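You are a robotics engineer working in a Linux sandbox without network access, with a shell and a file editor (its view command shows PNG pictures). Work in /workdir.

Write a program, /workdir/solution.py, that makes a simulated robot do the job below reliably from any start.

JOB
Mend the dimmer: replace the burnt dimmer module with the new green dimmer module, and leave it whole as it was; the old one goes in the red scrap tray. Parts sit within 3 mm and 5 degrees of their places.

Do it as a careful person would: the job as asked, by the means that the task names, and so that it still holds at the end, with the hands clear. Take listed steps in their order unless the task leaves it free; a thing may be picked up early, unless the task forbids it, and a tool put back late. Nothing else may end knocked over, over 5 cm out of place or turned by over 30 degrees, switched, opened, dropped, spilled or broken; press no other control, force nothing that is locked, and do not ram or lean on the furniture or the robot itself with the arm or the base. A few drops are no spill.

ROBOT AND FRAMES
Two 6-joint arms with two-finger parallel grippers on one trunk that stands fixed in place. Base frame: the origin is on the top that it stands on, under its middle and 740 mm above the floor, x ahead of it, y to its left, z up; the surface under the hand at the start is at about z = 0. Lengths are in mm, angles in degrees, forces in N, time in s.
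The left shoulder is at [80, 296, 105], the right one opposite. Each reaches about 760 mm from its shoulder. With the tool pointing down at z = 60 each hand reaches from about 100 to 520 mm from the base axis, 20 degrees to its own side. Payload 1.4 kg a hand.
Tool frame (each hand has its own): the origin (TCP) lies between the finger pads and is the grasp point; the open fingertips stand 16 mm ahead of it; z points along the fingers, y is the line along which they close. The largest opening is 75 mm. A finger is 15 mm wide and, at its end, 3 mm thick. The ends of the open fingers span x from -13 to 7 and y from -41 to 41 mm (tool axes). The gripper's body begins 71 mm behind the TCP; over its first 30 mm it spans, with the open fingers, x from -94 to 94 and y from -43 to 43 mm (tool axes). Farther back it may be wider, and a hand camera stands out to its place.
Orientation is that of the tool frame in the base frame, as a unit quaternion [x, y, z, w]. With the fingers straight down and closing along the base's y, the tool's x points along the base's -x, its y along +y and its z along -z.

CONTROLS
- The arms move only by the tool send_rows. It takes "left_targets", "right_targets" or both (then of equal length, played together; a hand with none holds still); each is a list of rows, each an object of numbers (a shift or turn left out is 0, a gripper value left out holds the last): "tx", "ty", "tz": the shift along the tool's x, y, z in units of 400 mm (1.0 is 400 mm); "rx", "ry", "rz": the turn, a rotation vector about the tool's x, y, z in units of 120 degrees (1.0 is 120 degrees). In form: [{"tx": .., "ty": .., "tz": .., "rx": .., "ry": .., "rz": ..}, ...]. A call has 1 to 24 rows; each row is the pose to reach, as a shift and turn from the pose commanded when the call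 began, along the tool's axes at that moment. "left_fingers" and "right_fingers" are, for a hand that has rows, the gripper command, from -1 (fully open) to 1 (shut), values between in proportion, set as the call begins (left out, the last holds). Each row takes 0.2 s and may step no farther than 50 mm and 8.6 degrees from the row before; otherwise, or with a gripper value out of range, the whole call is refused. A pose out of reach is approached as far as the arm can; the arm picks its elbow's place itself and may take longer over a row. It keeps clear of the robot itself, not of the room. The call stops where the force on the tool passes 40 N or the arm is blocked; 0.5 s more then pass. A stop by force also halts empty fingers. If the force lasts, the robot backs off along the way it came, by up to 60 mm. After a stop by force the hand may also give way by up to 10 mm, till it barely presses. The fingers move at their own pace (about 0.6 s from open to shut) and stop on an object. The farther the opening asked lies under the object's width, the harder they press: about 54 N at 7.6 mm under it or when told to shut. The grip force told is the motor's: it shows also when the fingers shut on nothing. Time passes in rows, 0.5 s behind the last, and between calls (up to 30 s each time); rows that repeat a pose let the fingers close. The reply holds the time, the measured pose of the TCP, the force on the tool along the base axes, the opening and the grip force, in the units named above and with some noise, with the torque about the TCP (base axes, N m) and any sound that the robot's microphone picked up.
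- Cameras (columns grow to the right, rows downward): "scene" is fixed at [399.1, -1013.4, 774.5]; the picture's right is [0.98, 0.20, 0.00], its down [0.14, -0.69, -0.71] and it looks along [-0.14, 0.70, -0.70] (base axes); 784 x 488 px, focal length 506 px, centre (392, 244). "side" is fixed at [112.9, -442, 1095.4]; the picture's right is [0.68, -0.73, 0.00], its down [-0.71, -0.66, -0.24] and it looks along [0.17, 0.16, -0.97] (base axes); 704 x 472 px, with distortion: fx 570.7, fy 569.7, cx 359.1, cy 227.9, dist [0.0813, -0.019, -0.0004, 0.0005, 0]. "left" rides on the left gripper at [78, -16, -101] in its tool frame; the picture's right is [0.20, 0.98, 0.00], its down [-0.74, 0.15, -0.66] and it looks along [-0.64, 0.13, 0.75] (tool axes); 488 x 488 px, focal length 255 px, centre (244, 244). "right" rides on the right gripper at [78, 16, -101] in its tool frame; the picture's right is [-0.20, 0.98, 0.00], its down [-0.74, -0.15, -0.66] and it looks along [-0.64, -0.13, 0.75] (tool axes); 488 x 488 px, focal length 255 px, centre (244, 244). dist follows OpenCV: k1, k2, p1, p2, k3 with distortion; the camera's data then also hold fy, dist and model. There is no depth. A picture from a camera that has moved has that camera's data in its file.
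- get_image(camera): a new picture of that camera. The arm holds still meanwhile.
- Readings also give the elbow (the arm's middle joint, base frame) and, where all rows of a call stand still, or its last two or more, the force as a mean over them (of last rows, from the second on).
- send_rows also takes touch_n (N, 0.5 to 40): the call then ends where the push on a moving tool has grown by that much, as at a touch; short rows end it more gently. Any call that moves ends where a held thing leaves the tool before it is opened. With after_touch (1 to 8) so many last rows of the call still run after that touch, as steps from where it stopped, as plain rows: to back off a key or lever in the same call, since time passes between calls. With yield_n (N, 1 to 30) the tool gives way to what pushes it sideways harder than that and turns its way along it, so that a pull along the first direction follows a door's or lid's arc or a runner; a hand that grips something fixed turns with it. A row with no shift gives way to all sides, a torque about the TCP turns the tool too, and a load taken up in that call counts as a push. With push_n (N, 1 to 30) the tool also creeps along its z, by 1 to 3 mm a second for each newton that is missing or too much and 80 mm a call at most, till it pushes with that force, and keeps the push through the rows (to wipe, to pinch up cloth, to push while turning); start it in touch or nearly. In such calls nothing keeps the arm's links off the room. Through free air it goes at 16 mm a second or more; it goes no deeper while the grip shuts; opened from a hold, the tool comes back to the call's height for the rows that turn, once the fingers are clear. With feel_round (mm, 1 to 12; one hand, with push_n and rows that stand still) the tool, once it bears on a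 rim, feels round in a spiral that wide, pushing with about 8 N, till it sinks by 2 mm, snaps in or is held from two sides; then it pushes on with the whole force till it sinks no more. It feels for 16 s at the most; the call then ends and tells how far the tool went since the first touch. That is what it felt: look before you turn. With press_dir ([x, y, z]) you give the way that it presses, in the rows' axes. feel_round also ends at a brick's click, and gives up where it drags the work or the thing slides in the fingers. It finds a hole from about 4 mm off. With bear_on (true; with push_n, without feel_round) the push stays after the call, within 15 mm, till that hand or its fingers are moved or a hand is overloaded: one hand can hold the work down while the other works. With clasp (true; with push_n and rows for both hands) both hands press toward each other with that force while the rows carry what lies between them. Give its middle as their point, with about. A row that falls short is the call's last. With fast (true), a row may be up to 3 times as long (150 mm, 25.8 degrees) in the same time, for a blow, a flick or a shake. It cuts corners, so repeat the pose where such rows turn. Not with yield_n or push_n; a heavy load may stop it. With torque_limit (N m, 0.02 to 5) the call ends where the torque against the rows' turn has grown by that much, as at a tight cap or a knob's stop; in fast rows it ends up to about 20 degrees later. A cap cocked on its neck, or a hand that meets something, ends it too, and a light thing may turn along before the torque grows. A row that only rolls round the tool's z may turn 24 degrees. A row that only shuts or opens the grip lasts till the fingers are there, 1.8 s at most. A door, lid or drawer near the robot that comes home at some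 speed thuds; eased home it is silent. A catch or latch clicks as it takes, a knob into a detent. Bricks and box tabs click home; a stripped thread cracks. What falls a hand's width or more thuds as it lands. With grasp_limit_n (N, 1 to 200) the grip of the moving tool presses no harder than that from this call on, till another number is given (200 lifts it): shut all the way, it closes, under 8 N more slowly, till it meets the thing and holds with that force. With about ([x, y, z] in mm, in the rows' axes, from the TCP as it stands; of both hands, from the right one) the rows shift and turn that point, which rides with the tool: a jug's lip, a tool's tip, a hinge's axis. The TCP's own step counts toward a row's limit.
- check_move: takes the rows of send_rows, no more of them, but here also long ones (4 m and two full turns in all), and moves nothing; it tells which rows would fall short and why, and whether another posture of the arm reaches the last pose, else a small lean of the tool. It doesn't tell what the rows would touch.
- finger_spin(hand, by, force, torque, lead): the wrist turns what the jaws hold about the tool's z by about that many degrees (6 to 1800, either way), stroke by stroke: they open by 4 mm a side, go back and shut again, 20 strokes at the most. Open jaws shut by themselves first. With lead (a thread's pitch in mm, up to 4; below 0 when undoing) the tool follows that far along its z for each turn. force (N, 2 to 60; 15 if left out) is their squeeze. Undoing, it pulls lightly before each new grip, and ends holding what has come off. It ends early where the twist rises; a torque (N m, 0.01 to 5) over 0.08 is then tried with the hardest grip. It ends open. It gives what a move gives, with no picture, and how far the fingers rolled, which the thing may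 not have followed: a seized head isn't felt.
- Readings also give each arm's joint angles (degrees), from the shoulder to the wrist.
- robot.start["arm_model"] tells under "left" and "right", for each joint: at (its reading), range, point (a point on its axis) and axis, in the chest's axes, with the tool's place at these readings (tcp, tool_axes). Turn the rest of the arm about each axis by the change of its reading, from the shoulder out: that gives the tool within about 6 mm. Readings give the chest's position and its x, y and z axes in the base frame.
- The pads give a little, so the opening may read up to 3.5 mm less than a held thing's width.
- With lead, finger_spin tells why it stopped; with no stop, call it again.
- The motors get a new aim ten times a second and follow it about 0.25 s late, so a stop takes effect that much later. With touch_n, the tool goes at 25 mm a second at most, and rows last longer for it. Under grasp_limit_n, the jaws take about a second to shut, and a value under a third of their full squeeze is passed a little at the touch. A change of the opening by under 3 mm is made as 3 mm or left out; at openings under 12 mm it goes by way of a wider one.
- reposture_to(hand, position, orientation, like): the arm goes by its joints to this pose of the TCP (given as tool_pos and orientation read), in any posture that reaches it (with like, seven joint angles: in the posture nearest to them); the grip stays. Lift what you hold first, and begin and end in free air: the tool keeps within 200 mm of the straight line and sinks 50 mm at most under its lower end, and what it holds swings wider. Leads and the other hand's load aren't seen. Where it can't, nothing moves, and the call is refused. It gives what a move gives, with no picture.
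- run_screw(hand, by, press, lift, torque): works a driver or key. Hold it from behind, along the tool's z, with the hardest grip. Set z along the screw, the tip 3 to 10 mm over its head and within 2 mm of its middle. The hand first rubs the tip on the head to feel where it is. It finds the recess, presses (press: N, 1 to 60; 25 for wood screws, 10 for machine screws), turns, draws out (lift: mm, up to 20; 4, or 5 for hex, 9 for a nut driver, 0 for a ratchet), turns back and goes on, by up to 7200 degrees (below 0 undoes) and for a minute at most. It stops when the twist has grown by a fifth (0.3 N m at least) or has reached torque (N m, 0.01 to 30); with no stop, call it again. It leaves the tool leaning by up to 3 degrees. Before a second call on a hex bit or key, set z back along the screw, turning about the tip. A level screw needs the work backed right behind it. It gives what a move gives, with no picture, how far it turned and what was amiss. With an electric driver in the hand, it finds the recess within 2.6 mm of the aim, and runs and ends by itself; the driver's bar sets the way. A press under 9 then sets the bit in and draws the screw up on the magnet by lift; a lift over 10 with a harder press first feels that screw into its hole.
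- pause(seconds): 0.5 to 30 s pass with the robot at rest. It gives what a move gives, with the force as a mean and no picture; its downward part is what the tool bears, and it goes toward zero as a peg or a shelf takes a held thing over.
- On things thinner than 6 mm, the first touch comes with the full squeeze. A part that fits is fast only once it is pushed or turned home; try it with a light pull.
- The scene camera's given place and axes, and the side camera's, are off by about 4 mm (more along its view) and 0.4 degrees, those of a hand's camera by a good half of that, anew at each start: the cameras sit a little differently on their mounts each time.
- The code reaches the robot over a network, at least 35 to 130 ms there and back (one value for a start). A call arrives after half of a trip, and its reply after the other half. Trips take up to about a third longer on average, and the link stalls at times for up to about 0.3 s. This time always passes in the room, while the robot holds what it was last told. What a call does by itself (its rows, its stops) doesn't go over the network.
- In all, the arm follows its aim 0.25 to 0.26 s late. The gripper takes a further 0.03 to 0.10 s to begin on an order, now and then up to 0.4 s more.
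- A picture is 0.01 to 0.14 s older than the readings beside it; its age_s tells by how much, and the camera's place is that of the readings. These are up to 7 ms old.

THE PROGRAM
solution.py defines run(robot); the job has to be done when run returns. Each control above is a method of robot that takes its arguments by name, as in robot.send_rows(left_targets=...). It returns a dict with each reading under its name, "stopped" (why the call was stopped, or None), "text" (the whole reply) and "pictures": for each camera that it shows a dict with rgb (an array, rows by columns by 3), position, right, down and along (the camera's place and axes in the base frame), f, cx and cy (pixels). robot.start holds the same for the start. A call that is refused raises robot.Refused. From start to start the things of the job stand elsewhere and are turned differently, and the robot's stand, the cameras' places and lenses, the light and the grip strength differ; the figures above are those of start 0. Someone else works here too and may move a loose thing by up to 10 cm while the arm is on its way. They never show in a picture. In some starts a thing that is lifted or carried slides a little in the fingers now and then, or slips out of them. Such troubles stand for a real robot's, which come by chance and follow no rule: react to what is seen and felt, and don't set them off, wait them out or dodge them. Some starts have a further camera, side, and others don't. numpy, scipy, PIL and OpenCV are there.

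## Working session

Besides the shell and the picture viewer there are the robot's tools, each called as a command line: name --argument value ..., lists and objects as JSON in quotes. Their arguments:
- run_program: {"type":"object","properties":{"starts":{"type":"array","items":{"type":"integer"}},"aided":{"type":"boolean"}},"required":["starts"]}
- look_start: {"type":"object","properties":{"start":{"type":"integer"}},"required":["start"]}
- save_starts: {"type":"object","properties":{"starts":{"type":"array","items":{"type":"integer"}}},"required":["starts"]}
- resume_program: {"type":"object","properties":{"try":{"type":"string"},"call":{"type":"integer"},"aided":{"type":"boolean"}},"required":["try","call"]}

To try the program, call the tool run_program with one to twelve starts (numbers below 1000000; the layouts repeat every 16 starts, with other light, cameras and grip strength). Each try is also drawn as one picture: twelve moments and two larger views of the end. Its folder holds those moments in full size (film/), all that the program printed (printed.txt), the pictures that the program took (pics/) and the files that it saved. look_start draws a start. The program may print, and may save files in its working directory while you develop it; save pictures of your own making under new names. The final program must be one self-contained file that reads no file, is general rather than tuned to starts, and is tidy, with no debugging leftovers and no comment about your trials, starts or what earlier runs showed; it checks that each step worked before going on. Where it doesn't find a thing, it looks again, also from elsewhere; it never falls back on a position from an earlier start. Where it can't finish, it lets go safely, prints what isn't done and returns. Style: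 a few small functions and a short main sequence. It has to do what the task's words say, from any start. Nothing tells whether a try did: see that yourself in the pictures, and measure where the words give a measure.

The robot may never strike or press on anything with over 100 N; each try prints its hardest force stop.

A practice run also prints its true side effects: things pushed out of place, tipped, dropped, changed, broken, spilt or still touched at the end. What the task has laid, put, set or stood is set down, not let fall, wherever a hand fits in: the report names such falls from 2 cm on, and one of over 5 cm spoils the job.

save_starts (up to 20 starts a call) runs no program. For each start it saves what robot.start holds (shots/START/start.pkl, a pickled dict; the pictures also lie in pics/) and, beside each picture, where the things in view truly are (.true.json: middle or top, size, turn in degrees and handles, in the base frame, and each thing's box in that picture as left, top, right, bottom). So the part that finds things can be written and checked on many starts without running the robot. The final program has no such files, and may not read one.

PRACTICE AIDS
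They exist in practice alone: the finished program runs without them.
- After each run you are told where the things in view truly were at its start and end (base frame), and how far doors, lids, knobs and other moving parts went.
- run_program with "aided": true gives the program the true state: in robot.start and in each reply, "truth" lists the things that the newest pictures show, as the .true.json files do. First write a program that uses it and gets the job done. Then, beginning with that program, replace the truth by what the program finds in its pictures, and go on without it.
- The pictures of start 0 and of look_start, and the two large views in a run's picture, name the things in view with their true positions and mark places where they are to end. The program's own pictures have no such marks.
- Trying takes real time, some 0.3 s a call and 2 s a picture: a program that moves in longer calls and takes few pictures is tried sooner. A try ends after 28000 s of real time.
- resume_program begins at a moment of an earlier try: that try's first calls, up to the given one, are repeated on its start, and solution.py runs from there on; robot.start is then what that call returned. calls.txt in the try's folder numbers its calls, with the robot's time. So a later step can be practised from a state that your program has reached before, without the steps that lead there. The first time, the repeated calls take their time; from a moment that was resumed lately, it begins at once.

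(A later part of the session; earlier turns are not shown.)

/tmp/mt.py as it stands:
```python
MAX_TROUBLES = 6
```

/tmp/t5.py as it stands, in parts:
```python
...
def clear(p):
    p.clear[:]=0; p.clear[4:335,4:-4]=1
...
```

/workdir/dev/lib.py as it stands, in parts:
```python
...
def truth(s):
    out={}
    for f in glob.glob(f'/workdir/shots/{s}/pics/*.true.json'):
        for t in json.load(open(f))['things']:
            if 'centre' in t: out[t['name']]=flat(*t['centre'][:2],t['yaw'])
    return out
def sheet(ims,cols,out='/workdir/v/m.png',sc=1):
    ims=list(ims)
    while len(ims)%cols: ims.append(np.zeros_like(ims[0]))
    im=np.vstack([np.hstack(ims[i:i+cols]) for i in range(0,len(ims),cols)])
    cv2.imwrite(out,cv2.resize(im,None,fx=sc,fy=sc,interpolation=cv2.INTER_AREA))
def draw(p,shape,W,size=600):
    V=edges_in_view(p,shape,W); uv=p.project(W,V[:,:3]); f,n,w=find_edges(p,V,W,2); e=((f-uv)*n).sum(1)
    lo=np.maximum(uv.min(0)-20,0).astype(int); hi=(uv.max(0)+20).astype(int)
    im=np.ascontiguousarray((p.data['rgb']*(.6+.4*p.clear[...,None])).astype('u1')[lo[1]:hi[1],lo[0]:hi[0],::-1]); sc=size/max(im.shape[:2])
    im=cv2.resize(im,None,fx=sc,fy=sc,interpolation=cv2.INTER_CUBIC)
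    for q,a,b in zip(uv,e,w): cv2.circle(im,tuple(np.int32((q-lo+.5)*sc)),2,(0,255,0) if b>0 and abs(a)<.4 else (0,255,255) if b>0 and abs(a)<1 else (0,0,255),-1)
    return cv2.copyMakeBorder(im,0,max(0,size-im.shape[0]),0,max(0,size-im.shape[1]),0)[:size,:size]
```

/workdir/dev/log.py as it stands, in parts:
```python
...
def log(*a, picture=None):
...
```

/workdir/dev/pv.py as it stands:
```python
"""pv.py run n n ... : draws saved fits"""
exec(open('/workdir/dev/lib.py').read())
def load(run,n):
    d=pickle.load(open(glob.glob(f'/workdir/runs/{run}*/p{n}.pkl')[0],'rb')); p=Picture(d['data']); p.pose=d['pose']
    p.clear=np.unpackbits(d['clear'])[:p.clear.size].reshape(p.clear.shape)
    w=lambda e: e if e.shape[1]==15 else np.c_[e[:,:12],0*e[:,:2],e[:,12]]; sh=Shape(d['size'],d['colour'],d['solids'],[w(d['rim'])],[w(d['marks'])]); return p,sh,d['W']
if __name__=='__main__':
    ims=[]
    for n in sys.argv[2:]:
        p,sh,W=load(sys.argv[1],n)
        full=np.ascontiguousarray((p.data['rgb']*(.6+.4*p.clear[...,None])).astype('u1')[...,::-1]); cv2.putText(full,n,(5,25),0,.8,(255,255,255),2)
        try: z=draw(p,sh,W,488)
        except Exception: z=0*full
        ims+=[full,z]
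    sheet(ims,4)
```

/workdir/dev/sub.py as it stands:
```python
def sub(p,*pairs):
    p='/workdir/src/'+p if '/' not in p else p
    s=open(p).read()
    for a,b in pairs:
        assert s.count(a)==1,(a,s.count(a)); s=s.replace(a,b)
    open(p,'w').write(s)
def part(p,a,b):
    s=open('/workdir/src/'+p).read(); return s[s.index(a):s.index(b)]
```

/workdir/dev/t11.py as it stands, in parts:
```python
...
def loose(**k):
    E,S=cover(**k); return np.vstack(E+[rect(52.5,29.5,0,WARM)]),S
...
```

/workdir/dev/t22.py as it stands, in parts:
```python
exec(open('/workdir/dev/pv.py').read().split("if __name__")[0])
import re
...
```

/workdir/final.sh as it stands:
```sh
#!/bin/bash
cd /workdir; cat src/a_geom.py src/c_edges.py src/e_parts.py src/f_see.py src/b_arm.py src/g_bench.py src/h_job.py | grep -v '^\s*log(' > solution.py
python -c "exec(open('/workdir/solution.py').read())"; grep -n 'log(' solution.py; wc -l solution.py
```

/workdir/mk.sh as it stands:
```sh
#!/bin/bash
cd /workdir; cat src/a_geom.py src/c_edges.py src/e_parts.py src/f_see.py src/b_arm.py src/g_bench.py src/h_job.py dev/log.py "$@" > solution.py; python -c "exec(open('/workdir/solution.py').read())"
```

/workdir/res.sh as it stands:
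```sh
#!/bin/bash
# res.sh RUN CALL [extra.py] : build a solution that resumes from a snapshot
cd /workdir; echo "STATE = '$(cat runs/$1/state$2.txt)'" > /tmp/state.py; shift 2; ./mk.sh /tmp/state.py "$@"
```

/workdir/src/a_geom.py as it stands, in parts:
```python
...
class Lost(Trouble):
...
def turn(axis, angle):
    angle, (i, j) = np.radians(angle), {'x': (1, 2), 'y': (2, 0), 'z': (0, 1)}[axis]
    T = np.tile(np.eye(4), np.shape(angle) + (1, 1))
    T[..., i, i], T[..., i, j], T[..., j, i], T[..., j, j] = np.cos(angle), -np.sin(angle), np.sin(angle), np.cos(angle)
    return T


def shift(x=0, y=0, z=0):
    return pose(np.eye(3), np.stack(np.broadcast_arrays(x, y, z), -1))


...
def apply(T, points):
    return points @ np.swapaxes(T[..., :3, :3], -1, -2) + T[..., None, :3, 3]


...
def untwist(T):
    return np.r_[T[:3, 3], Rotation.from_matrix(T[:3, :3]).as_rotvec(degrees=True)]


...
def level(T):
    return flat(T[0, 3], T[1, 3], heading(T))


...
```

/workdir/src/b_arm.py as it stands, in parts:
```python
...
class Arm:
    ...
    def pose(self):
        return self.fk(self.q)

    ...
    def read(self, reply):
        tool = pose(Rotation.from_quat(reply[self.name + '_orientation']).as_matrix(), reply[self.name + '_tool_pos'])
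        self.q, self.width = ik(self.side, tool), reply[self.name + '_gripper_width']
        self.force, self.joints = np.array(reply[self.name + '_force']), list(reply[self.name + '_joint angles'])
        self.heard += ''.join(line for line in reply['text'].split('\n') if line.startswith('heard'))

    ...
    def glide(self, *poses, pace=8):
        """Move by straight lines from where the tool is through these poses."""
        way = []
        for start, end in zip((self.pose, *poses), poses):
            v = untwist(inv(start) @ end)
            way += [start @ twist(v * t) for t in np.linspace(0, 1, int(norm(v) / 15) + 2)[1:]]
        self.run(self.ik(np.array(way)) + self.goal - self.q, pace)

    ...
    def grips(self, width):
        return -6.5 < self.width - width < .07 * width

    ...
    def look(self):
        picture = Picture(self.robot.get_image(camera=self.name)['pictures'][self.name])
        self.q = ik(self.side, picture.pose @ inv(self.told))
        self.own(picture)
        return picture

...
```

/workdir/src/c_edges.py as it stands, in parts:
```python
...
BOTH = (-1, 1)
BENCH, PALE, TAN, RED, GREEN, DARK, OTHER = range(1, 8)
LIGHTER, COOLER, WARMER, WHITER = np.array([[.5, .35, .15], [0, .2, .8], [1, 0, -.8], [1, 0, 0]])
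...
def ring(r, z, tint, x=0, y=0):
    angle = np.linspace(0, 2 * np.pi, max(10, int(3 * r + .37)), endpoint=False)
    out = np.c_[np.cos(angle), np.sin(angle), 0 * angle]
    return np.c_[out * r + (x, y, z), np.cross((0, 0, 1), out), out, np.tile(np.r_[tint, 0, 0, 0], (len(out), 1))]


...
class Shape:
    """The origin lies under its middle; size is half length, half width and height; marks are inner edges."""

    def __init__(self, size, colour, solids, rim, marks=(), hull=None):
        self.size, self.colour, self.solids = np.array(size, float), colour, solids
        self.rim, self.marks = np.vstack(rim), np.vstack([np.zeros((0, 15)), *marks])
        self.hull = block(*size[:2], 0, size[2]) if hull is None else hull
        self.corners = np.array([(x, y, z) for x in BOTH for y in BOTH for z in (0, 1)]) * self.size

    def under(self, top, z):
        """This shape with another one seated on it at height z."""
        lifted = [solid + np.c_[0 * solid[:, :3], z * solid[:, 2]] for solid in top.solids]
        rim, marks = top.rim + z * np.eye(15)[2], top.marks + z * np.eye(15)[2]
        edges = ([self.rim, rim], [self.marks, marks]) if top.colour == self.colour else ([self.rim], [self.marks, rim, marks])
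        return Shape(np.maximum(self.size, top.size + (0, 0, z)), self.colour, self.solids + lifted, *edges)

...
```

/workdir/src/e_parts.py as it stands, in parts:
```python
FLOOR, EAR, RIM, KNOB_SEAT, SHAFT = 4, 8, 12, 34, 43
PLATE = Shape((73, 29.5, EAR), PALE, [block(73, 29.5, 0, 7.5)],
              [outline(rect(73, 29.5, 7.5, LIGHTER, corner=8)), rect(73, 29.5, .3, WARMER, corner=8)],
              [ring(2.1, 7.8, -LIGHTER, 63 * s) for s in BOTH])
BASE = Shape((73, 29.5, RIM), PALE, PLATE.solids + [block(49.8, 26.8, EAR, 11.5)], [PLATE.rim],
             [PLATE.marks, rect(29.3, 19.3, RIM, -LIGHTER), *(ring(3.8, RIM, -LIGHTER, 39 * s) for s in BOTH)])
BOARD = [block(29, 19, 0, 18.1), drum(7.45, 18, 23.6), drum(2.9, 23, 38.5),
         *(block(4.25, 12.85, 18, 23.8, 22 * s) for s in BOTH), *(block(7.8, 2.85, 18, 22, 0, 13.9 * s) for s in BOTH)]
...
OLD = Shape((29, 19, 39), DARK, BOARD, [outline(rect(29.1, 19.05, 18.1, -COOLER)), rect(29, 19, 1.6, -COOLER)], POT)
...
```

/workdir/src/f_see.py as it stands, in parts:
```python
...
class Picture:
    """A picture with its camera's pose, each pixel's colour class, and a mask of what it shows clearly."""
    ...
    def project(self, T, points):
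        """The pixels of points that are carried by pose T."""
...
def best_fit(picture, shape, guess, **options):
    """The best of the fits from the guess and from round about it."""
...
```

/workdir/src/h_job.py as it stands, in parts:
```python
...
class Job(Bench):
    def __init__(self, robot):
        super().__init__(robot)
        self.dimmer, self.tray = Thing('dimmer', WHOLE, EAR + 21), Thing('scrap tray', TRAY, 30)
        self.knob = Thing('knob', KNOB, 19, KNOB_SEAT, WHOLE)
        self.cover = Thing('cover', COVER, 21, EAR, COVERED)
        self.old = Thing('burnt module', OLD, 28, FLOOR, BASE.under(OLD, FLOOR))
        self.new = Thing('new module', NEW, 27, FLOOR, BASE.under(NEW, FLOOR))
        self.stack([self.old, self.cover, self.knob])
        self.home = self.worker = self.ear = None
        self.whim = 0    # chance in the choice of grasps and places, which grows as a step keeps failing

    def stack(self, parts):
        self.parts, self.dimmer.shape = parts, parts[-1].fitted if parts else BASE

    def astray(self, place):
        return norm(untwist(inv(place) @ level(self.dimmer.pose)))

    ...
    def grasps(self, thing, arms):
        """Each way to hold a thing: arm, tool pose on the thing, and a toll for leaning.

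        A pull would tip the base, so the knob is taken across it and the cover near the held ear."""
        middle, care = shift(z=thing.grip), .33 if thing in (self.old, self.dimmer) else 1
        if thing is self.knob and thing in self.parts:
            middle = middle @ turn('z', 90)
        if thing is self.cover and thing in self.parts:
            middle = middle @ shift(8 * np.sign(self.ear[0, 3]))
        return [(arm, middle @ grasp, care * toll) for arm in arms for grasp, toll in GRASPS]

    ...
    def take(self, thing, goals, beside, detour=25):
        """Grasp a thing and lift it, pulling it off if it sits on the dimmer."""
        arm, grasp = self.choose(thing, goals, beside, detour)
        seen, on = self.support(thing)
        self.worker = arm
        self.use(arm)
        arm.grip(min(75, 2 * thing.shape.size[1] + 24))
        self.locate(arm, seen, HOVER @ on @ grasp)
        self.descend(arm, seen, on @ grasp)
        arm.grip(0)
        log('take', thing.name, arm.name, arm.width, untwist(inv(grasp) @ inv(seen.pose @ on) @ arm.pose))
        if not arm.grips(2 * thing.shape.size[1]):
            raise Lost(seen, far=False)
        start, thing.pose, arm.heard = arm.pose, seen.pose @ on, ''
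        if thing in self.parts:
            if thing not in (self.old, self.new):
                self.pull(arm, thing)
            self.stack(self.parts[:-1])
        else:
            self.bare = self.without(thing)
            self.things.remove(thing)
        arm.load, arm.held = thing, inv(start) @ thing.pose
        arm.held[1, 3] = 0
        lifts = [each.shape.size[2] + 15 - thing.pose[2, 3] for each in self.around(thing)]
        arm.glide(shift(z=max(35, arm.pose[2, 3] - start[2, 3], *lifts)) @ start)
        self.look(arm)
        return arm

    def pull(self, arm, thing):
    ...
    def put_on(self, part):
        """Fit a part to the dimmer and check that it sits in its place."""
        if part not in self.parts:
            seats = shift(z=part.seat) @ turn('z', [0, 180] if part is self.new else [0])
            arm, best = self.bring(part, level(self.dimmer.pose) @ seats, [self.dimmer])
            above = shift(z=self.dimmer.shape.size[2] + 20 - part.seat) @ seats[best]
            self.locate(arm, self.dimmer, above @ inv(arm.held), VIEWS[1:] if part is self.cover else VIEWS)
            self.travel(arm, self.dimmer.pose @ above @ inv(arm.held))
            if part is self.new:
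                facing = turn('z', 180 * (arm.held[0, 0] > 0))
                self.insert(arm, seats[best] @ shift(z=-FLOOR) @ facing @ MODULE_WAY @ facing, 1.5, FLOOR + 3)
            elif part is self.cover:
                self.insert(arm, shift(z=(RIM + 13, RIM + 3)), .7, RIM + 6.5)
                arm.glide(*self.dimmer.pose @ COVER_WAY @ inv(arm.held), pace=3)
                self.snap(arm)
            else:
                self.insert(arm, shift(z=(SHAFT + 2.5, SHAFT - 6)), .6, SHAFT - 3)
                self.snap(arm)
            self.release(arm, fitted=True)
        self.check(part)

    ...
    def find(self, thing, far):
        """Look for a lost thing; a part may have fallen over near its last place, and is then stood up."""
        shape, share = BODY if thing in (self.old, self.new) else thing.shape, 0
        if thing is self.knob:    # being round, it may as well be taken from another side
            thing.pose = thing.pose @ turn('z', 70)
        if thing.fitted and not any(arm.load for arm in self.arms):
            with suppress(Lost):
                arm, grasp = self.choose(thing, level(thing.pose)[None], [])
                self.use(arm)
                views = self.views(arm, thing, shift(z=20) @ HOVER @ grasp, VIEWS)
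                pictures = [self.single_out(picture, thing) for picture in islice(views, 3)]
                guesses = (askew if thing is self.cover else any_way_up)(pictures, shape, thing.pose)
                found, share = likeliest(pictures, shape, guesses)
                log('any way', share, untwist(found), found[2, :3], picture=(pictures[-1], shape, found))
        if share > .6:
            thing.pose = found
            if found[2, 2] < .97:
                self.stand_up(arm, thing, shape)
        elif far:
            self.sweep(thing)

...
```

```bash
cd /workdir; cat > /tmp/t1.py <<'E'
exec(open('/workdir/dev/pv.py').read().split("if __name__")[0])
import re
ims=[]
for n in (13,14,16,17,18):
    p,sh,W=load('074_start456',n)
    T,s=best_fit(p,OLD,level(W)@shift(z=4),reaches=(12,8,6,4,3,2,2))
    print('tilted',n,round(s,2),untwist(inv(level(W))@T)); ims.append(draw(p,OLD,T,400))
k=0
for f in sorted(glob.glob('/workdir/runs/063*/log.txt')):
    t=open(f).read(); i=t.find('STEP put the burnt')
    if i<0: continue
    ns=re.findall(r'(?:spot dimmer|offset) [^\n]*\[p(\d+)\]',t[i:t.find('take burnt',i)])
    for n in ns[:2]:
        p,sh,W=load(f.split('/')[-2],n)
        T,s=best_fit(p,OLD,W@shift(z=4),reaches=(12,8,6,4,3,2,2))
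        print(f.split('/')[-2],n,round(s,2),untwist(inv(W)@T))
        if k<3: ims.append(draw(p,OLD,T,400)); k+=1
sheet(ims,4)
E
python /tmp/t1.py
```

```text
tilted 13 0.7 [ 2.56 -4.94 22.38 -0.06  0.17  0.25]
tilted 14 0.69 [ 2.32 -4.8  18.6  -0.3   1.01  0.49]
tilted 16 0.72 [ 0.64 -6.71 12.21 -0.73 -0.29  1.31]
tilted 17 0.68 [ 1.19 -7.36 13.96 -0.73  1.02  0.45]
tilted 18 0.73 [ 1.12 -6.87 13.03 -1.58 -0.28  1.22]
063_start428 11 0.88 [ 0.3   0.26  4.12  0.94 -0.47  0.11]
063_start428 12 0.88 [ 0.1   0.31  4.01  0.99 -0.38  0.04]
063_start429 12 0.5 [-8.    2.26  4.83 -0.04  0.13 -0.36]
063_start429 13 0 [ 0.  0.  4.  0.  0. -0.]
063_start430 10 0.91 [ 2.1  -0.22  2.43 -0.98 -0.99 -0.21]
063_start430 11 0.85 [2.42 0.28 2.09 0.61 0.49 0.08]
063_start431 13 0.98 [ 2.08  0.34  1.96  1.27 -0.78  0.1 ]
063_start431 14 0.9 [ 2.15  0.42  3.21  1.33  0.37 -0.  ]
063_start432 15 0.94 [-1.9  -0.3   3.49 -0.94  1.38  0.21]
063_start432 16 0.86 [-2.19  0.02  3.2  -0.28 -0.37 -0.06]
063_start433 15 0.9 [-0.79 -0.43  3.91 -1.19  0.96  0.06]
063_start433 16 0.96 [-0.6  -0.44  4.07 -1.33  0.76  0.03]
063_start434 10 0.94 [ 2.36 -0.43  1.85 -1.09 -1.31 -0.11]
063_start434 11 0.89 [ 2.51 -0.46  2.46 -1.3   0.38  0.05]
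063_start435 10 0.94 [ 2.22  0.34  1.53  1.17 -0.51 -0.  ]
063_start435 11 0.9 [2.33 0.61 2.62 2.34 0.25 0.  ]
063_start436 15 0.89 [-2.05  0.25  3.05  1.2  -1.22  0.35]
063_start436 16 0.65 [0.13 0.54 3.99 1.25 0.37 0.01]
063_start437 13 0.89 [-2.1  -0.3   3.13 -1.32  0.68  0.19]
063_start437 14 0.96 [ 0.95 -0.28  4.42 -0.24 -0.73 -0.13]
063_start438 10 0.96 [-1.1   0.12  2.19  0.41 -0.91  0.29]
063_start438 11 0.89 [-1.15  0.47  3.04  1.18 -0.11  0.12]
063_start439 8 0.9 [-0.28 -0.21  3.6  -1.26  0.59  0.09]
063_start439 9 0.85 [-0.34 -0.35  3.87 -1.6   0.53  0.09]
```

View /workdir/v/m.png

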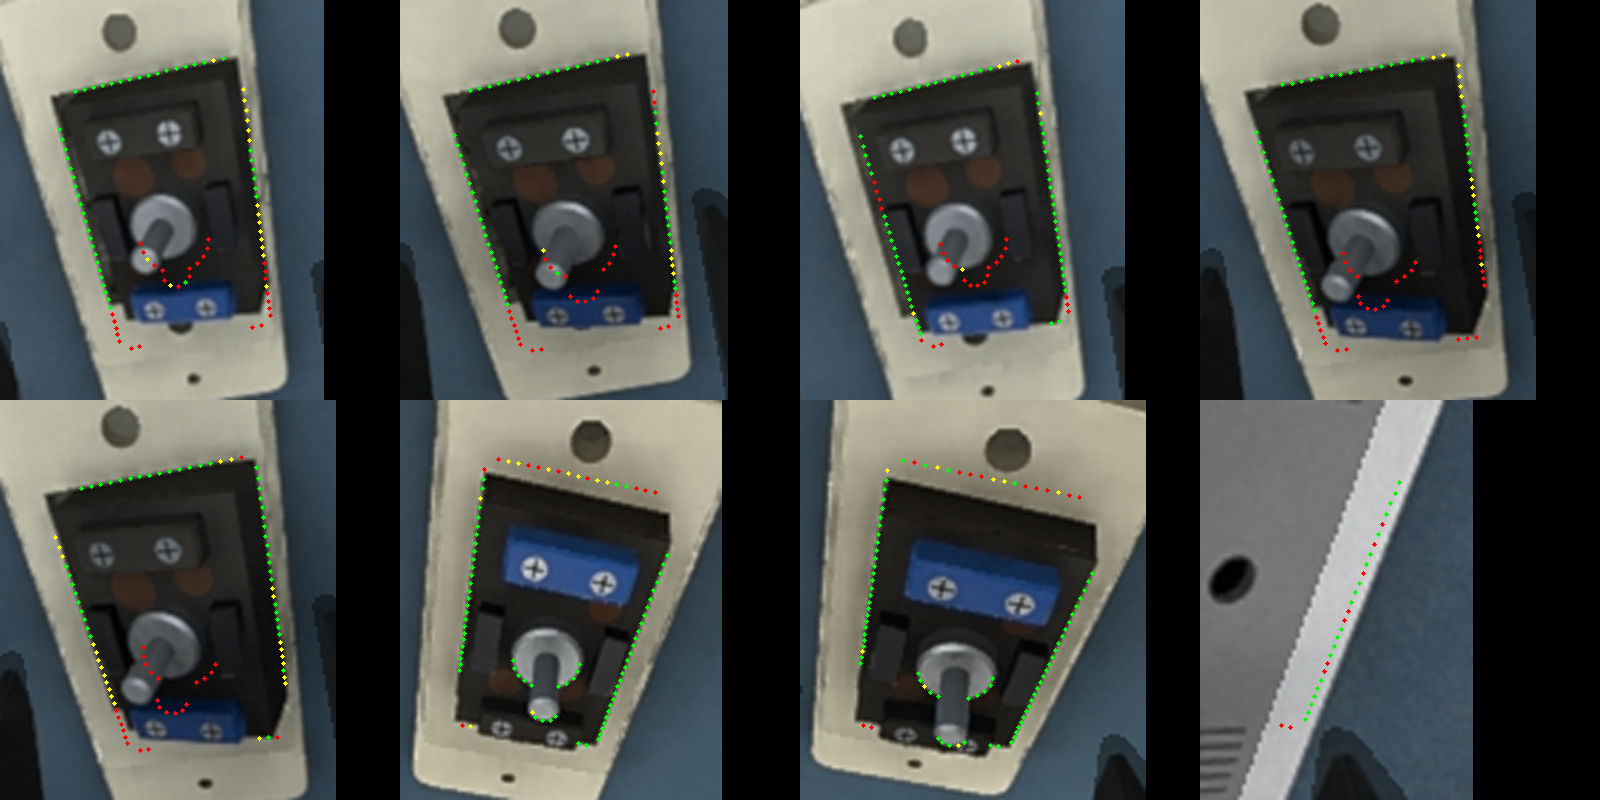

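```bash
cd /workdir; cat > /tmp/t1.py <<'E'
exec(open('/workdir/dev/pv.py').read().split("if __name__")[0])
import re
B=BASE.under(Shape(OLD.size,DARK,BOARD,[np.zeros((0,15))]),4)
C=Shape((73,29.5,43),PALE,B.solids,[PLATE.rim],[PLATE.marks, *(ring(3.8, RIM, -LIGHTER, 39 * s) for s in BOTH)])
ims=[]
def both(p,sh,W):
    out=[]
    for S_ in (sh,B,C):
        T,s=best_fit(p,S_,W); out.append(f'{s:.2f} {np.round(untwist(inv(W)@T),1)}')
    return ' | '.join(out),T
for n in (13,14,16,17,18):
    p,sh,W=load('074_start456',n)
    o,T=both(p,sh,level(W)); print('tilted',n,o); ims.append(draw(p,C,T,400))
for f in sorted(glob.glob('/workdir/runs/063*/log.txt')):
    t=open(f).read(); i=t.find('STEP put the burnt')
    if i<0 or '429' in f: continue
    ns=re.findall(r'(?:spot dimmer|offset) [^\n]*\[p(\d+)\]',t[i:t.find('take burnt',i)])
    for n in ns[:2]:
        p,sh,W=load(f.split('/')[-2],n)
        o,T=both(p,sh,W); print(f.split('/')[-2][-3:],n,o.split('|',1)[1], o[:4])
E
python /tmp/t1.py
```

```text
tilted 13 0.77 [-0.1  0.6  0.3  5.7  0.   0.1] | 0.89 [-0.1  0.2  1.4 -0.5 -0.3  0.1] | 0.99 [-0.1  0.3  1.  -0.3  0.   0.1]
tilted 14 0.75 [-0.1  0.3  0.3  5.9  0.3  0.1] | 0.99 [-0.1  0.1  0.8  0.   0.1  0.1] | 1.00 [-0.   0.1  0.6  0.2  0.3  0.1]
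tilted 16 0.82 [-0.   0.  -0.   5.7  0.4 -0. ] | 0.88 [ 0.  -0.3  0.7  0.2  0.1 -0. ] | 0.99 [ 0.  -0.3  0.4  0.4  0.4 -0. ]
tilted 17 0.84 [ 0.  -0.6  0.6 -0.2  0.3  0. ] | 0.90 [ 0.  -0.6  0.6 -0.3  0.3  0. ] | 0.99 [ 0.1 -0.6  0.5 -0.2  0.4  0. ]
tilted 18 0.84 [ 0.  -0.   0.6 -0.2  0.3 -0. ] | 0.90 [ 0.  -0.   0.6 -0.3  0.3 -0. ] | 0.99 [ 0.  -0.   0.5 -0.2  0.4  0. ]
428 11  1.00 [-0.  -0.  -0.1 -0.1  0.  -0. ] | 1.00 [-0.  -0.  -0.1 -0.4  0.1 -0. ] 0.99
428 12  1.00 [-0.  -0.   0.1 -0.   0.1 -0. ] | 1.00 [-0.1 -0.  -0.2 -0.5  0.2 -0. ] 0.99
430 10  1.00 [-0.  -0.   0.2 -0.6  0.1 -0. ] | 1.00 [-0.   0.  -0.1  0.8 -0.2 -0. ] 0.99
430 11  1.00 [ 0.  -0.   0.1  0.1 -0.2 -0. ] | 1.00 [ 0.  -0.  -0.1  0.9 -0.4 -0.1] 0.99
431 13  1.00 [-0.   0.1  0.1  0.7  0.   0. ] | 1.00 [-0.   0.   0.   0.7 -0.1  0. ] 1.00
431 14  1.00 [ 0.   0.1  0.1  0.8 -0.2  0. ] | 1.00 [-0.   0.  -0.   0.9 -0.3  0. ] 0.99
432 15  1.00 [ 0.  -0.   0.1 -0.4 -0.  -0. ] | 1.00 [ 0.  -0.  -0.  -0.2  0.1  0. ] 1.00
432 16  1.00 [ 0.  -0.   0.1 -0.4  0.   0. ] | 1.00 [ 0.  -0.   0.  -0.4  0.1  0. ] 1.00
433 15  1.00 [-0.  -0.   0.2 -0.5  0.1  0. ] | 1.00 [-0.  -0.   0.3 -0.8  0.2  0. ] 1.00
433 16  1.00 [-0.  -0.   0.2 -0.4  0.1  0. ] | 1.00 [-0.  -0.   0.3 -0.7  0.2  0. ] 1.00
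434 10  1.00 [-0.  -0.   0.1 -0.5  0.   0. ] | 1.00 [-0.  -0.  -0.1 -0.3 -0.2 -0. ] 1.00
434 11  1.00 [ 0.   0.  -0.1 -0.3 -0.3 -0. ] | 1.00 [ 0.   0.  -0.2 -0.4 -0.4 -0. ] 1.00
435 10  1.00 [-0.   0.1  0.2  0.7  0.2 -0. ] | 1.00 [-0.1 -0.  -0.1 -0.2 -0.2  0. ] 1.00
435 11  1.00 [ 0.   0.   0.   0.2 -0.1  0. ] | 1.00 [-0.   0.  -0.2 -0.2 -0.3  0.1] 0.99
436 15  0.94 [-0.   0.  -0.  -0.3 -0.  -0. ] | 0.93 [ 0.2  0.1 -0.  -0.4 -0.1  0. ] 0.89
436 16  0.99 [-0.3 -0.1  0.6 -0.7  0.8  0.1] | 1.00 [-0.1  0.1 -0.1 -0.6  0.1 -0. ] 0.87
437 13  1.00 [ 0.  -0.   0.1 -0.3 -0.  -0. ] | 1.00 [ 0.   0.  -0.   0.   0.1  0. ] 1.00
437 14  1.00 [-0.   0.  -0.  -0.1  0.3  0. ] | 1.00 [-0.   0.  -0.1  0.1  0.4  0. ] 1.00
438 10  1.00 [ 0.   0.   0.1  0.  -0.  -0. ] | 1.00 [ 0.1  0.   0.   0.1  0.  -0. ] 1.00
438 11  1.00 [ 0.   0.   0.1  0.4  0.1 -0. ] | 1.00 [-0.1  0.  -0.2  0.2  0.2 -0. ] 0.96
439 8  1.00 [-0.1 -0.   0.2 -0.4  0.1  0. ] | 0.99 [-0.1 -0.   0.1 -0.1 -0.  -0. ] 0.98
439 9  1.00 [-0.2 -0.   0.2 -0.4 -0.  -0. ] | 0.99 [-0.3 -0.1  0.2 -0.1 -0.1 -0. ] 0.98
```

```bash
cd /workdir; python - <<'E'
exec(open('/workdir/dev/sub.py').read())
sub('c_edges.py', ("    def __init__(self, size, colour, solids, rim, marks=(), hull=None):", "    def __init__(self, size, colour, solids, rim=(), marks=(), hull=None):"),
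 ("        self.rim, self.marks = np.vstack(rim), np.vstack([np.zeros((0, 15)), *marks])",
  "        self.rim, self.marks = (np.vstack([np.zeros((0, 15)), *edges]) for edges in (rim, marks))"))
sub('h_job.py', ("BASE.under(OLD, FLOOR))", "BASE.under(Shape(OLD.size, DARK, BOARD), FLOOR))"),
("""        if thing is self.knob:    # being round, it may as well be taken from another side
            thing.pose = thing.pose @ turn('z', 70)
""", ""),
("""        if thing is self.knob and thing in self.parts:
            middle = middle @ turn('z', 90)
""", """        if thing is self.knob:
            middle = middle @ turn('z', 90 if thing in self.parts else 2 * self.whim * self.rng.normal())
"""),
("""        if not arm.grips(2 * thing.shape.size[1]):
            raise Lost(seen, far=False)
        start, thing.pose, arm.heard = arm.pose, seen.pose @ on, ''
""", """        start, thing.pose, arm.heard = arm.pose, seen.pose @ on, ''
        if not arm.grips(2 * thing.shape.size[1]):
            raise Lost(self.loosened() if self.parts == [thing] else seen, far=False)
"""),
("""        arm.glide(shift(z=max(35, arm.pose[2, 3] - start[2, 3], *lifts)) @ start)
        self.look(arm)
        return arm
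""", """        lift = max(35, arm.pose[2, 3] - start[2, 3], *lifts)
        arm.glide(shift(z=lift) @ start)
        self.look(arm)
        sunk = thing.pose[2, 3] + lift - apply(arm.pose @ arm.held, thing.shape.corners)[:, 2].min()
        if sunk > 8:
            arm.glide(shift(z=sunk) @ arm.pose)
        return arm
"""),
("""            if part is self.new:
                self.stack(self.parts[:-1])
                self.things.append(part)
""", """            if part is self.new:
                self.loosened()
"""),
("""    def astray(self, place):""", """    def loosened(self):
        \"\"\"The top part, which from now on is taken to lie loose.\"\"\"
        self.things.append(self.parts[-1])
        self.stack(self.parts[:-1])
        return self.things[-1]

    def astray(self, place):"""))
E
./res.sh 074_start456 158 /tmp/mt.py; ls runs/074_start456/state*; head -3 runs/074_start456/calls.txt; tail -2 runs/074_start456/calls.txt | cut -c1-100
```

```text
runs/074_start456/state107.txt
runs/074_start456/state121.txt
runs/074_start456/state158.txt
runs/074_start456/state168.txt
runs/074_start456/state179.txt
runs/074_start456/state189.txt
runs/074_start456/state204.txt
runs/074_start456/state62.txt
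runs/074_start456/state78.txt
1 0.8 s reposture_to
2 1.6 s reposture_to
3 3.8 s send_rows
203 411.1 s send_rows
204 411.1 s get_image
```

resume_program --try "074_start456" --call 158 --aided true

```text
start 456: the program ran to its end; ended at 564 s after 138 calls; force stops 0; side effects: none; picture: runs/076_start456/film.png
truly, at the start (base frame, mm): dimmer base middle [337.0, -217.0, 6.0], turned -112.0 degrees; green dimmer module middle [398.0, -437.0, 20.0], turned 120.0 degrees; dimmer cover middle [337.0, -217.0, 21.0], turned -112.0 degrees; dimmer knob middle [337.0, -217.0, 43.0], turned -112.0 degrees; red scrap tray top [183.0, 23.0, 4.0], turned -32.0 degrees; masking tape middle [359.0, 274.0, 13.0], turned 39.0 degrees; bench bin middle [246.0, 416.0, 30.0], turned -47.0 degrees; leaflet middle [567.0, -46.0, 133.0], turned -48.0 degrees; scrap tray middle [183.0, 23.0, 15.0], turned -32.0 degrees
truly, at the end (base frame, mm): dimmer base middle [332.0, -215.0, 6.0], turned -112.0 degrees; green dimmer module middle [332.0, -215.0, 24.0], turned -112.0 degrees; dimmer cover middle [332.0, -215.0, 21.0], turned -112.0 degrees; dimmer knob middle [332.0, -215.0, 43.0], turned 113.0 degrees; burnt dimmer module middle [183.0, 22.0, 24.0], turned 148.0 degrees; red scrap tray top [183.0, 23.0, 4.0], turned -32.0 degrees; masking tape middle [359.0, 274.0, 13.0], turned 39.0 degrees; bench bin middle [246.0, 416.0, 30.0], turned -47.0 degrees; scrap tray middle [183.0, 23.0, 15.0], turned -32.0 degrees; leaflet middle [567.0, -46.0, 133.0], turned -48.0 degrees
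calls 296 clock 564.4
```

```bash
cd /workdir; cp -r src old/src_076; timeout 560 python dev/dry.py -q 2>&1 | tail -22 | cut -c1-160; ./mk.sh
```

```text
   rows 1721 sim s 344.20000000000005 cpu 6.8 least arm/post/leaflet [11.04 45.71 38.37] high 41
== layout 6 None
   rows 1428 sim s 285.6 cpu 6.1 least arm/post/leaflet [10.05 35.29 39.83] high 41
== layout 7 None
   rows 1295 sim s 259.0 cpu 4.3 least arm/post/leaflet [ 9.6  47.34  1.68] high 166
== layout 8 None
   rows 1383 sim s 276.6 cpu 4.7 least arm/post/leaflet [ 9.45 37.94  1.74] high 17
== layout 9 None
   rows 1332 sim s 266.40000000000003 cpu 5.3 least arm/post/leaflet [ 9.78 49.37  2.06] high 25
== layout 10 None
   rows 1463 sim s 292.6 cpu 3.7 least arm/post/leaflet [11.21 43.97 38.79] high 17
== layout 11 None
   HIT left [456.  56. -14.] ['survey', 'rest', 'back_off', 'run'] [282.72 320.68 128.2 ]
   rows 1670 sim s 334.0 cpu 6.8 least arm/post/leaflet [  6.4   38.44 -14.49] high 57
== layout 12 None
   rows 1177 sim s 235.4 cpu 4.4 least arm/post/leaflet [ 7.53 48.44 33.08] high 116
== layout 13 None
   rows 1638 sim s 327.6 cpu 5.4 least arm/post/leaflet [14.49 49.37 90.15] high 56
== layout 14 None
   rows 1387 sim s 277.40000000000003 cpu 4.2 least arm/post/leaflet [12.19 49.03 69.96] high 34
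== layout 15 None
   rows 1667 sim s 333.40000000000003 cpu 4.9 least arm/post/leaflet [10.7  36.14 38.68] high 49
```

run_program --starts '[500,501,502,503,504,505,506,507,508,509,510,511]'

```text
start 500: the program ran to its end; ended at 511 s after 250 calls; force stops 0; side effects: none; picture: runs/077_start500/film.png
truly, at the start (base frame, mm): dimmer base middle [275.0, 187.0, 6.0], turned -143.0 degrees; green dimmer module middle [247.0, 48.0, 20.0], turned -112.0 degrees; dimmer cover middle [275.0, 187.0, 21.0], turned -143.0 degrees; dimmer knob middle [275.0, 187.0, 43.0], turned -143.0 degrees; red scrap tray top [697.0, 162.0, 4.0], turned -178.0 degrees; leaflet middle [539.0, -136.0, 133.0], turned -173.0 degrees; scrap tray middle [697.0, 162.0, 15.0], turned -178.0 degrees; masking tape middle [740.0, -348.0, 13.0], turned -96.0 degrees
truly, at the end (base frame, mm): dimmer base middle [276.0, 190.0, 6.0], turned -142.0 degrees; green dimmer module middle [276.0, 190.0, 24.0], turned 38.0 degrees; dimmer cover middle [276.0, 190.0, 21.0], turned -142.0 degrees; dimmer knob middle [276.0, 190.0, 43.0], turned -143.0 degrees; burnt dimmer module middle [690.0, 159.0, 24.0], turned 152.0 degrees; red scrap tray top [697.0, 162.0, 4.0], turned -178.0 degrees; leaflet middle [539.0, -136.0, 133.0], turned -173.0 degrees; bench bin middle [-80.0, -368.0, 30.0], turned -178.0 degrees
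calls 250 clock 511.4

start 501: the program ran to its end; ended at 560 s after 288 calls; force stops 0; side effects: none; picture: runs/077_start501/film.png
truly, at the start (base frame, mm): dimmer base middle [264.0, -342.0, 6.0], turned -26.0 degrees; green dimmer module middle [351.0, -526.0, 20.0], turned -93.0 degrees; dimmer cover middle [264.0, -342.0, 21.0], turned -26.0 degrees; dimmer knob middle [264.0, -342.0, 43.0], turned -26.0 degrees; red scrap tray top [182.0, -141.0, 4.0], turned -46.0 degrees; leaflet middle [578.0, -161.0, 133.0], turned -82.0 degrees; scrap tray middle [182.0, -141.0, 15.0], turned -46.0 degrees; masking tape middle [698.0, 190.0, 13.0], turned -6.0 degrees; bench bin middle [718.0, 370.0, 30.0], turned -92.0 degrees
truly, at the end (base frame, mm): dimmer base middle [259.0, -336.0, 6.0], turned -27.0 degrees; green dimmer module middle [259.0, -336.0, 24.0], turned 153.0 degrees; dimmer cover middle [259.0, -336.0, 21.0], turned -27.0 degrees; dimmer knob middle [259.0, -336.0, 43.0], turned -27.0 degrees; burnt dimmer module middle [181.0, -142.0, 24.0], turned 44.0 degrees; red scrap tray top [182.0, -141.0, 4.0], turned -46.0 degrees
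calls 288 clock 559.5

start 502: the program ran to its end; ended at 453 s after 233 calls; force stops 0; side effects: none; picture: runs/077_start502/film.png
truly, at the start (base frame, mm): dimmer base middle [229.0, -214.0, 6.0], turned -121.0 degrees; green dimmer module middle [314.0, -373.0, 20.0], turned -150.0 degrees; dimmer cover middle [229.0, -214.0, 21.0], turned -121.0 degrees; dimmer knob middle [229.0, -214.0, 43.0], turned -121.0 degrees; red scrap tray top [344.0, 290.0, 4.0], turned -102.0 degrees; scrap tray middle [344.0, 290.0, 15.0], turned -102.0 degrees; masking tape middle [698.0, 290.0, 13.0], turned -6.0 degrees; leaflet middle [600.0, -13.0, 133.0], turned -102.0 degrees; bench bin middle [718.0, 470.0, 30.0], turned -92.0 degrees; bench bin middle [718.0, -530.0, 30.0], turned -88.0 degrees
truly, at the end (base frame, mm): dimmer base middle [226.0, -213.0, 6.0], turned -121.0 degrees; green dimmer module middle [226.0, -214.0, 24.0], turned -121.0 degrees; dimmer cover middle [226.0, -213.0, 21.0], turned -121.0 degrees; dimmer knob middle [226.0, -213.0, 43.0], turned -121.0 degrees; burnt dimmer module middle [344.0, 289.0, 24.0], turned 78.0 degrees; red scrap tray top [344.0, 290.0, 4.0], turned -102.0 degrees; scrap tray middle [344.0, 290.0, 15.0], turned -102.0 degrees
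calls 233 clock 453.4

start 503: the program ran to its end; ended at 435 s after 219 calls; force stops 0; side effects: none; picture: runs/077_start503/film.png
truly, at the start (base frame, mm): dimmer base middle [248.0, -112.0, 6.0], turned -104.0 degrees; green dimmer module middle [326.0, -431.0, 20.0], turned -6.0 degrees; dimmer cover middle [248.0, -112.0, 21.0], turned -104.0 degrees; dimmer knob middle [248.0, -112.0, 43.0], turned -104.0 degrees; red scrap tray top [267.0, 354.0, 4.0], turned -58.0 degrees; scrap tray middle [267.0, 354.0, 15.0], turned -58.0 degrees; leaflet middle [551.0, -57.0, 133.0], turned -108.0 degrees; masking tape middle [648.0, 340.0, 13.0], turned -6.0 degrees; bench bin middle [668.0, 520.0, 30.0], turned -92.0 degrees; bench bin middle [668.0, -480.0, 30.0], turned -88.0 degrees
truly, at the end (base frame, mm): dimmer base middle [249.0, -104.0, 6.0], turned -103.0 degrees; green dimmer module middle [249.0, -104.0, 24.0], turned 77.0 degrees; dimmer cover middle [249.0, -104.0, 21.0], turned -103.0 degrees; dimmer knob middle [249.0, -104.0, 43.0], turned -102.0 degrees; burnt dimmer module middle [269.0, 348.0, 24.0], turned -86.0 degrees; red scrap tray top [267.0, 354.0, 4.0], turned -58.0 degrees; scrap tray middle [267.0, 354.0, 15.0], turned -58.0 degrees
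L89 fit the new module | trouble: the right arm was stopped: stopped in row 5 (right hand): the held thing left the tool; the commanded pose is now the mea
calls 219 clock 435.2

start 504: the program ran to its end; ended at 509 s after 262 calls; force stops 0; side effects: none; picture: runs/077_start504/film.png
truly, at the start (base frame, mm): dimmer base middle [337.0, -217.0, 6.0], turned -112.0 degrees; green dimmer module middle [398.0, -437.0, 20.0], turned 120.0 degrees; dimmer cover middle [337.0, -217.0, 21.0], turned -112.0 degrees; dimmer knob middle [337.0, -217.0, 43.0], turned -112.0 degrees; red scrap tray top [183.0, 23.0, 4.0], turned -32.0 degrees; masking tape middle [359.0, 274.0, 13.0], turned 39.0 degrees; bench bin middle [246.0, 416.0, 30.0], turned -47.0 degrees; leaflet middle [567.0, -46.0, 133.0], turned -48.0 degrees; scrap tray middle [183.0, 23.0, 15.0], turned -32.0 degrees
truly, at the end (base frame, mm): dimmer base middle [333.0, -216.0, 6.0], turned -112.0 degrees; green dimmer module middle [333.0, -216.0, 24.0], turned -112.0 degrees; dimmer cover middle [333.0, -216.0, 21.0], turned -112.0 degrees; dimmer knob middle [333.0, -216.0, 43.0], turned -111.0 degrees; burnt dimmer module middle [182.0, 25.0, 24.0], turned -3.0 degrees; red scrap tray top [183.0, 23.0, 4.0], turned -32.0 degrees; masking tape middle [359.0, 274.0, 13.0], turned 39.0 degrees; bench bin middle [246.0, 416.0, 30.0], turned -47.0 degrees; scrap tray middle [183.0, 23.0, 15.0], turned -32.0 degrees; leaflet middle [567.0, -46.0, 133.0], turned -48.0 degrees
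calls 262 clock 508.4

start 505: the program ran to its end; ended at 471 s after 232 calls; force stops 0; side effects: none; picture: runs/077_start505/film.png
truly, at the start (base frame, mm): dimmer base middle [207.0, -42.0, 6.0], turned -50.0 degrees; green dimmer module middle [289.0, -404.0, 20.0], turned -138.0 degrees; dimmer cover middle [207.0, -42.0, 21.0], turned -50.0 degrees; dimmer knob middle [207.0, -42.0, 43.0], turned -50.0 degrees; red scrap tray top [211.0, 200.0, 4.0], turned -125.0 degrees; scrap tray middle [211.0, 200.0, 15.0], turned -125.0 degrees; leaflet middle [495.0, -50.0, 133.0], turned -90.0 degrees; masking tape middle [648.0, 290.0, 13.0], turned -6.0 degrees; bench bin middle [668.0, 470.0, 30.0], turned -92.0 degrees; bench bin middle [668.0, -530.0, 30.0], turned -88.0 degrees
truly, at the end (base frame, mm): dimmer base middle [200.0, -39.0, 6.0], turned -49.0 degrees; green dimmer module middle [200.0, -39.0, 24.0], turned 131.0 degrees; dimmer cover middle [200.0, -39.0, 21.0], turned -50.0 degrees; dimmer knob middle [200.0, -39.0, 43.0], turned -48.0 degrees; burnt dimmer module middle [212.0, 200.0, 24.0], turned 54.0 degrees; red scrap tray top [211.0, 200.0, 4.0], turned -125.0 degrees; scrap tray middle [211.0, 200.0, 15.0], turned -125.0 degrees
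calls 232 clock 470.5

start 506: the program ran to its end; ended at 488 s after 247 calls; force stops 0; side effects: none; picture: runs/077_start506/film.png
truly, at the start (base frame, mm): dimmer base middle [400.0, -76.0, 6.0], turned -96.0 degrees; green dimmer module middle [235.0, -141.0, 20.0], turned -156.0 degrees; dimmer cover middle [400.0, -76.0, 21.0], turned -96.0 degrees; dimmer knob middle [400.0, -76.0, 43.0], turned -96.0 degrees; red scrap tray top [265.0, 319.0, 4.0], turned -66.0 degrees; scrap tray middle [265.0, 319.0, 15.0], turned -66.0 degrees; leaflet middle [579.0, -84.0, 133.0], turned -91.0 degrees; masking tape middle [698.0, 290.0, 13.0], turned -6.0 degrees; bench bin middle [718.0, 470.0, 30.0], turned -92.0 degrees; bench bin middle [718.0, -530.0, 30.0], turned -88.0 degrees
truly, at the end (base frame, mm): dimmer base middle [396.0, -77.0, 6.0], turned -97.0 degrees; green dimmer module middle [396.0, -77.0, 24.0], turned -97.0 degrees; dimmer cover middle [396.0, -77.0, 21.0], turned -97.0 degrees; dimmer knob middle [396.0, -77.0, 43.0], turned -96.0 degrees; burnt dimmer module middle [265.0, 320.0, 24.0], turned -66.0 degrees; red scrap tray top [265.0, 319.0, 4.0], turned -66.0 degrees; scrap tray middle [265.0, 319.0, 15.0], turned -66.0 degrees
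calls 247 clock 487.8

start 507: the program ran to its end; ended at 433 s after 226 calls; force stops 0; side effects: none; picture: runs/077_start507/film.png
truly, at the start (base frame, mm): dimmer base middle [372.0, -249.0, 6.0], turned -109.0 degrees; green dimmer module middle [484.0, -344.0, 20.0], turned 158.0 degrees; dimmer cover middle [372.0, -249.0, 21.0], turned -109.0 degrees; dimmer knob middle [372.0, -249.0, 43.0], turned -109.0 degrees; red scrap tray top [278.0, -85.0, 4.0], turned 33.0 degrees; masking tape middle [288.0, 416.0, 13.0], turned 39.0 degrees; scrap tray middle [278.0, -85.0, 15.0], turned 33.0 degrees; leaflet middle [506.0, 69.0, 133.0], turned -43.0 degrees
truly, at the end (base frame, mm): dimmer base middle [382.0, -245.0, 6.0], turned -110.0 degrees; green dimmer module middle [382.0, -245.0, 24.0], turned 70.0 degrees; dimmer cover middle [382.0, -245.0, 21.0], turned -110.0 degrees; dimmer knob middle [382.0, -245.0, 43.0], turned -109.0 degrees; burnt dimmer module middle [287.0, -89.0, 24.0], turned -56.0 degrees; red scrap tray top [278.0, -85.0, 4.0], turned 33.0 degrees; masking tape middle [288.0, 416.0, 13.0], turned 39.0 degrees; leaflet middle [506.0, 69.0, 133.0], turned -43.0 degrees
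calls 226 clock 433.5

start 508: the program ran to its end; ended at 429 s after 211 calls; force stops 1, the hardest at 40 N; side effects: none; picture: runs/077_start508/film.png
truly, at the start (base frame, mm): dimmer base middle [313.0, -82.0, 6.0], turned -32.0 degrees; green dimmer module middle [258.0, -452.0, 20.0], turned -61.0 degrees; dimmer cover middle [313.0, -82.0, 21.0], turned -32.0 degrees; dimmer knob middle [313.0, -82.0, 43.0], turned -32.0 degrees; red scrap tray top [344.0, 306.0, 4.0], turned -51.0 degrees; scrap tray middle [344.0, 306.0, 15.0], turned -51.0 degrees; masking tape middle [698.0, 290.0, 13.0], turned -6.0 degrees; leaflet middle [591.0, -30.0, 133.0], turned -104.0 degrees; bench bin middle [718.0, 470.0, 30.0], turned -92.0 degrees; bench bin middle [718.0, -530.0, 30.0], turned -88.0 degrees
truly, at the end (base frame, mm): dimmer base middle [307.0, -79.0, 6.0], turned -32.0 degrees; green dimmer module middle [307.0, -79.0, 24.0], turned 148.0 degrees; dimmer cover middle [307.0, -79.0, 21.0], turned -32.0 degrees; dimmer knob middle [307.0, -79.0, 43.0], turned -32.0 degrees; burnt dimmer module middle [351.0, 301.0, 24.0], turned -49.0 degrees; red scrap tray top [344.0, 306.0, 4.0], turned -51.0 degrees; scrap tray middle [344.0, 306.0, 15.0], turned -51.0 degrees
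calls 211 clock 429.1

start 509: the program ran to its end; ended at 450 s after 240 calls; force stops 0; side effects: none; picture: runs/077_start509/film.png
truly, at the start (base frame, mm): dimmer base middle [365.0, 284.0, 6.0], turned 24.0 degrees; green dimmer module middle [435.0, 413.0, 20.0], turned -78.0 degrees; dimmer cover middle [365.0, 284.0, 21.0], turned 24.0 degrees; dimmer knob middle [365.0, 284.0, 43.0], turned 24.0 degrees; red scrap tray top [134.0, 113.0, 4.0], turned 71.0 degrees; scrap tray middle [134.0, 113.0, 15.0], turned 71.0 degrees; leaflet middle [66.0, 574.0, 133.0], turned 42.0 degrees
truly, at the end (base frame, mm): dimmer base middle [366.0, 282.0, 6.0], turned 23.0 degrees; green dimmer module middle [366.0, 281.0, 24.0], turned 23.0 degrees; dimmer cover middle [366.0, 282.0, 21.0], turned 23.0 degrees; dimmer knob middle [366.0, 282.0, 43.0], turned 24.0 degrees; burnt dimmer module middle [133.0, 113.0, 24.0], turned -139.0 degrees; red scrap tray top [134.0, 113.0, 4.0], turned 71.0 degrees; leaflet middle [66.0, 574.0, 133.0], turned 42.0 degrees
calls 240 clock 450.0

start 510: the program ran to its end; ended at 456 s after 237 calls; force stops 1, the hardest at 40 N; side effects: none; picture: runs/077_start510/film.png
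truly, at the start (base frame, mm): dimmer base middle [220.0, 228.0, 6.0], turned -112.0 degrees; green dimmer module middle [408.0, 60.0, 20.0], turned 39.0 degrees; dimmer cover middle [220.0, 228.0, 21.0], turned -112.0 degrees; dimmer knob middle [220.0, 228.0, 43.0], turned -112.0 degrees; red scrap tray top [258.0, 492.0, 4.0], turned -80.0 degrees; leaflet middle [629.0, 170.0, 133.0], turned -78.0 degrees; scrap tray middle [258.0, 492.0, 15.0], turned -80.0 degrees; bench bin middle [718.0, -330.0, 30.0], turned -88.0 degrees; masking tape middle [698.0, 490.0, 13.0], turned -6.0 degrees
truly, at the end (base frame, mm): dimmer base middle [220.0, 227.0, 6.0], turned -112.0 degrees; green dimmer module middle [220.0, 227.0, 24.0], turned 67.0 degrees; dimmer cover middle [220.0, 227.0, 21.0], turned -112.0 degrees; dimmer knob middle [220.0, 227.0, 43.0], turned -112.0 degrees; burnt dimmer module middle [257.0, 493.0, 24.0], turned -49.0 degrees; red scrap tray top [258.0, 492.0, 4.0], turned -80.0 degrees; scrap tray middle [258.0, 492.0, 15.0], turned -80.0 degrees
calls 237 clock 456.0

start 511: the program ran to its end; ended at 427 s after 225 calls; force stops 0; side effects: none; picture: runs/077_start511/film.png
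truly, at the start (base frame, mm): dimmer base middle [396.0, -173.0, 6.0], turned 14.0 degrees; green dimmer module middle [292.0, -252.0, 20.0], turned 173.0 degrees; dimmer cover middle [396.0, -173.0, 21.0], turned 14.0 degrees; dimmer knob middle [396.0, -173.0, 43.0], turned 14.0 degrees; red scrap tray top [200.0, 18.0, 4.0], turned -83.0 degrees; masking tape middle [359.0, 345.0, 13.0], turned 39.0 degrees; bench bin middle [246.0, 486.0, 30.0], turned -47.0 degrees; scrap tray middle [200.0, 18.0, 15.0], turned -83.0 degrees; leaflet middle [576.0, 16.0, 133.0], turned -57.0 degrees
truly, at the end (base frame, mm): dimmer base middle [392.0, -176.0, 6.0], turned 14.0 degrees; green dimmer module middle [392.0, -176.0, 24.0], turned -166.0 degrees; dimmer cover middle [392.0, -176.0, 21.0], turned 14.0 degrees; dimmer knob middle [392.0, -176.0, 43.0], turned 14.0 degrees; burnt dimmer module middle [202.0, 17.0, 24.0], turned -23.0 degrees; red scrap tray top [200.0, 18.0, 4.0], turned -83.0 degrees; masking tape middle [359.0, 345.0, 13.0], turned 39.0 degrees; scrap tray middle [200.0, 18.0, 15.0], turned -83.0 degrees
calls 225 clock 427.2
```

```bash
cd /workdir; python - <<'E'
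import cv2,glob,json,numpy as np,pickle
exec(open('/workdir/dev/lib.py').read())
best=[]
for s in S:
    d=pickle.load(open(f'/workdir/shots/{s}/start.pkl','rb')); t=truth(s)
    for cam,data in d['pictures'].items():
        p=Picture(data)
        if 'leaflet' not in t: continue
        for yaw in (0,180):
            T=t['leaflet']@turn('z',yaw)
            if (T[:3,1]*T[:3,3]).sum()<0: continue
            c=np.array([(-210,37,265),(210,37,265),(210,-97,0),(-210,-97,0)],float)
            if apply(inv(p.pose)@T,c)[:,2].min()<50: continue
            uv=p.project(T,c); h,w=p.clear.shape
            if (uv>0).all() and (uv<(w,h)).all(): best.append((cv2.contourArea(np.float32(uv),True),s,cam,uv,data['rgb']))
best.sort(key=lambda b:-b[0]); ims=[]
for a,s,cam,uv,rgb in best[:2]:
    print(a,s,cam)
    H=cv2.getPerspectiveTransform(np.float32(uv),np.float32([(0,0),(980,0),(980,700),(0,700)]))
    ims.append(cv2.warpPerspective(rgb[...,::-1],H,(980,700),flags=cv2.INTER_CUBIC))
sheet(ims,2)
E
```

```text
52112.43776689101 512347 scene
49937.63852644466 9 scene
```

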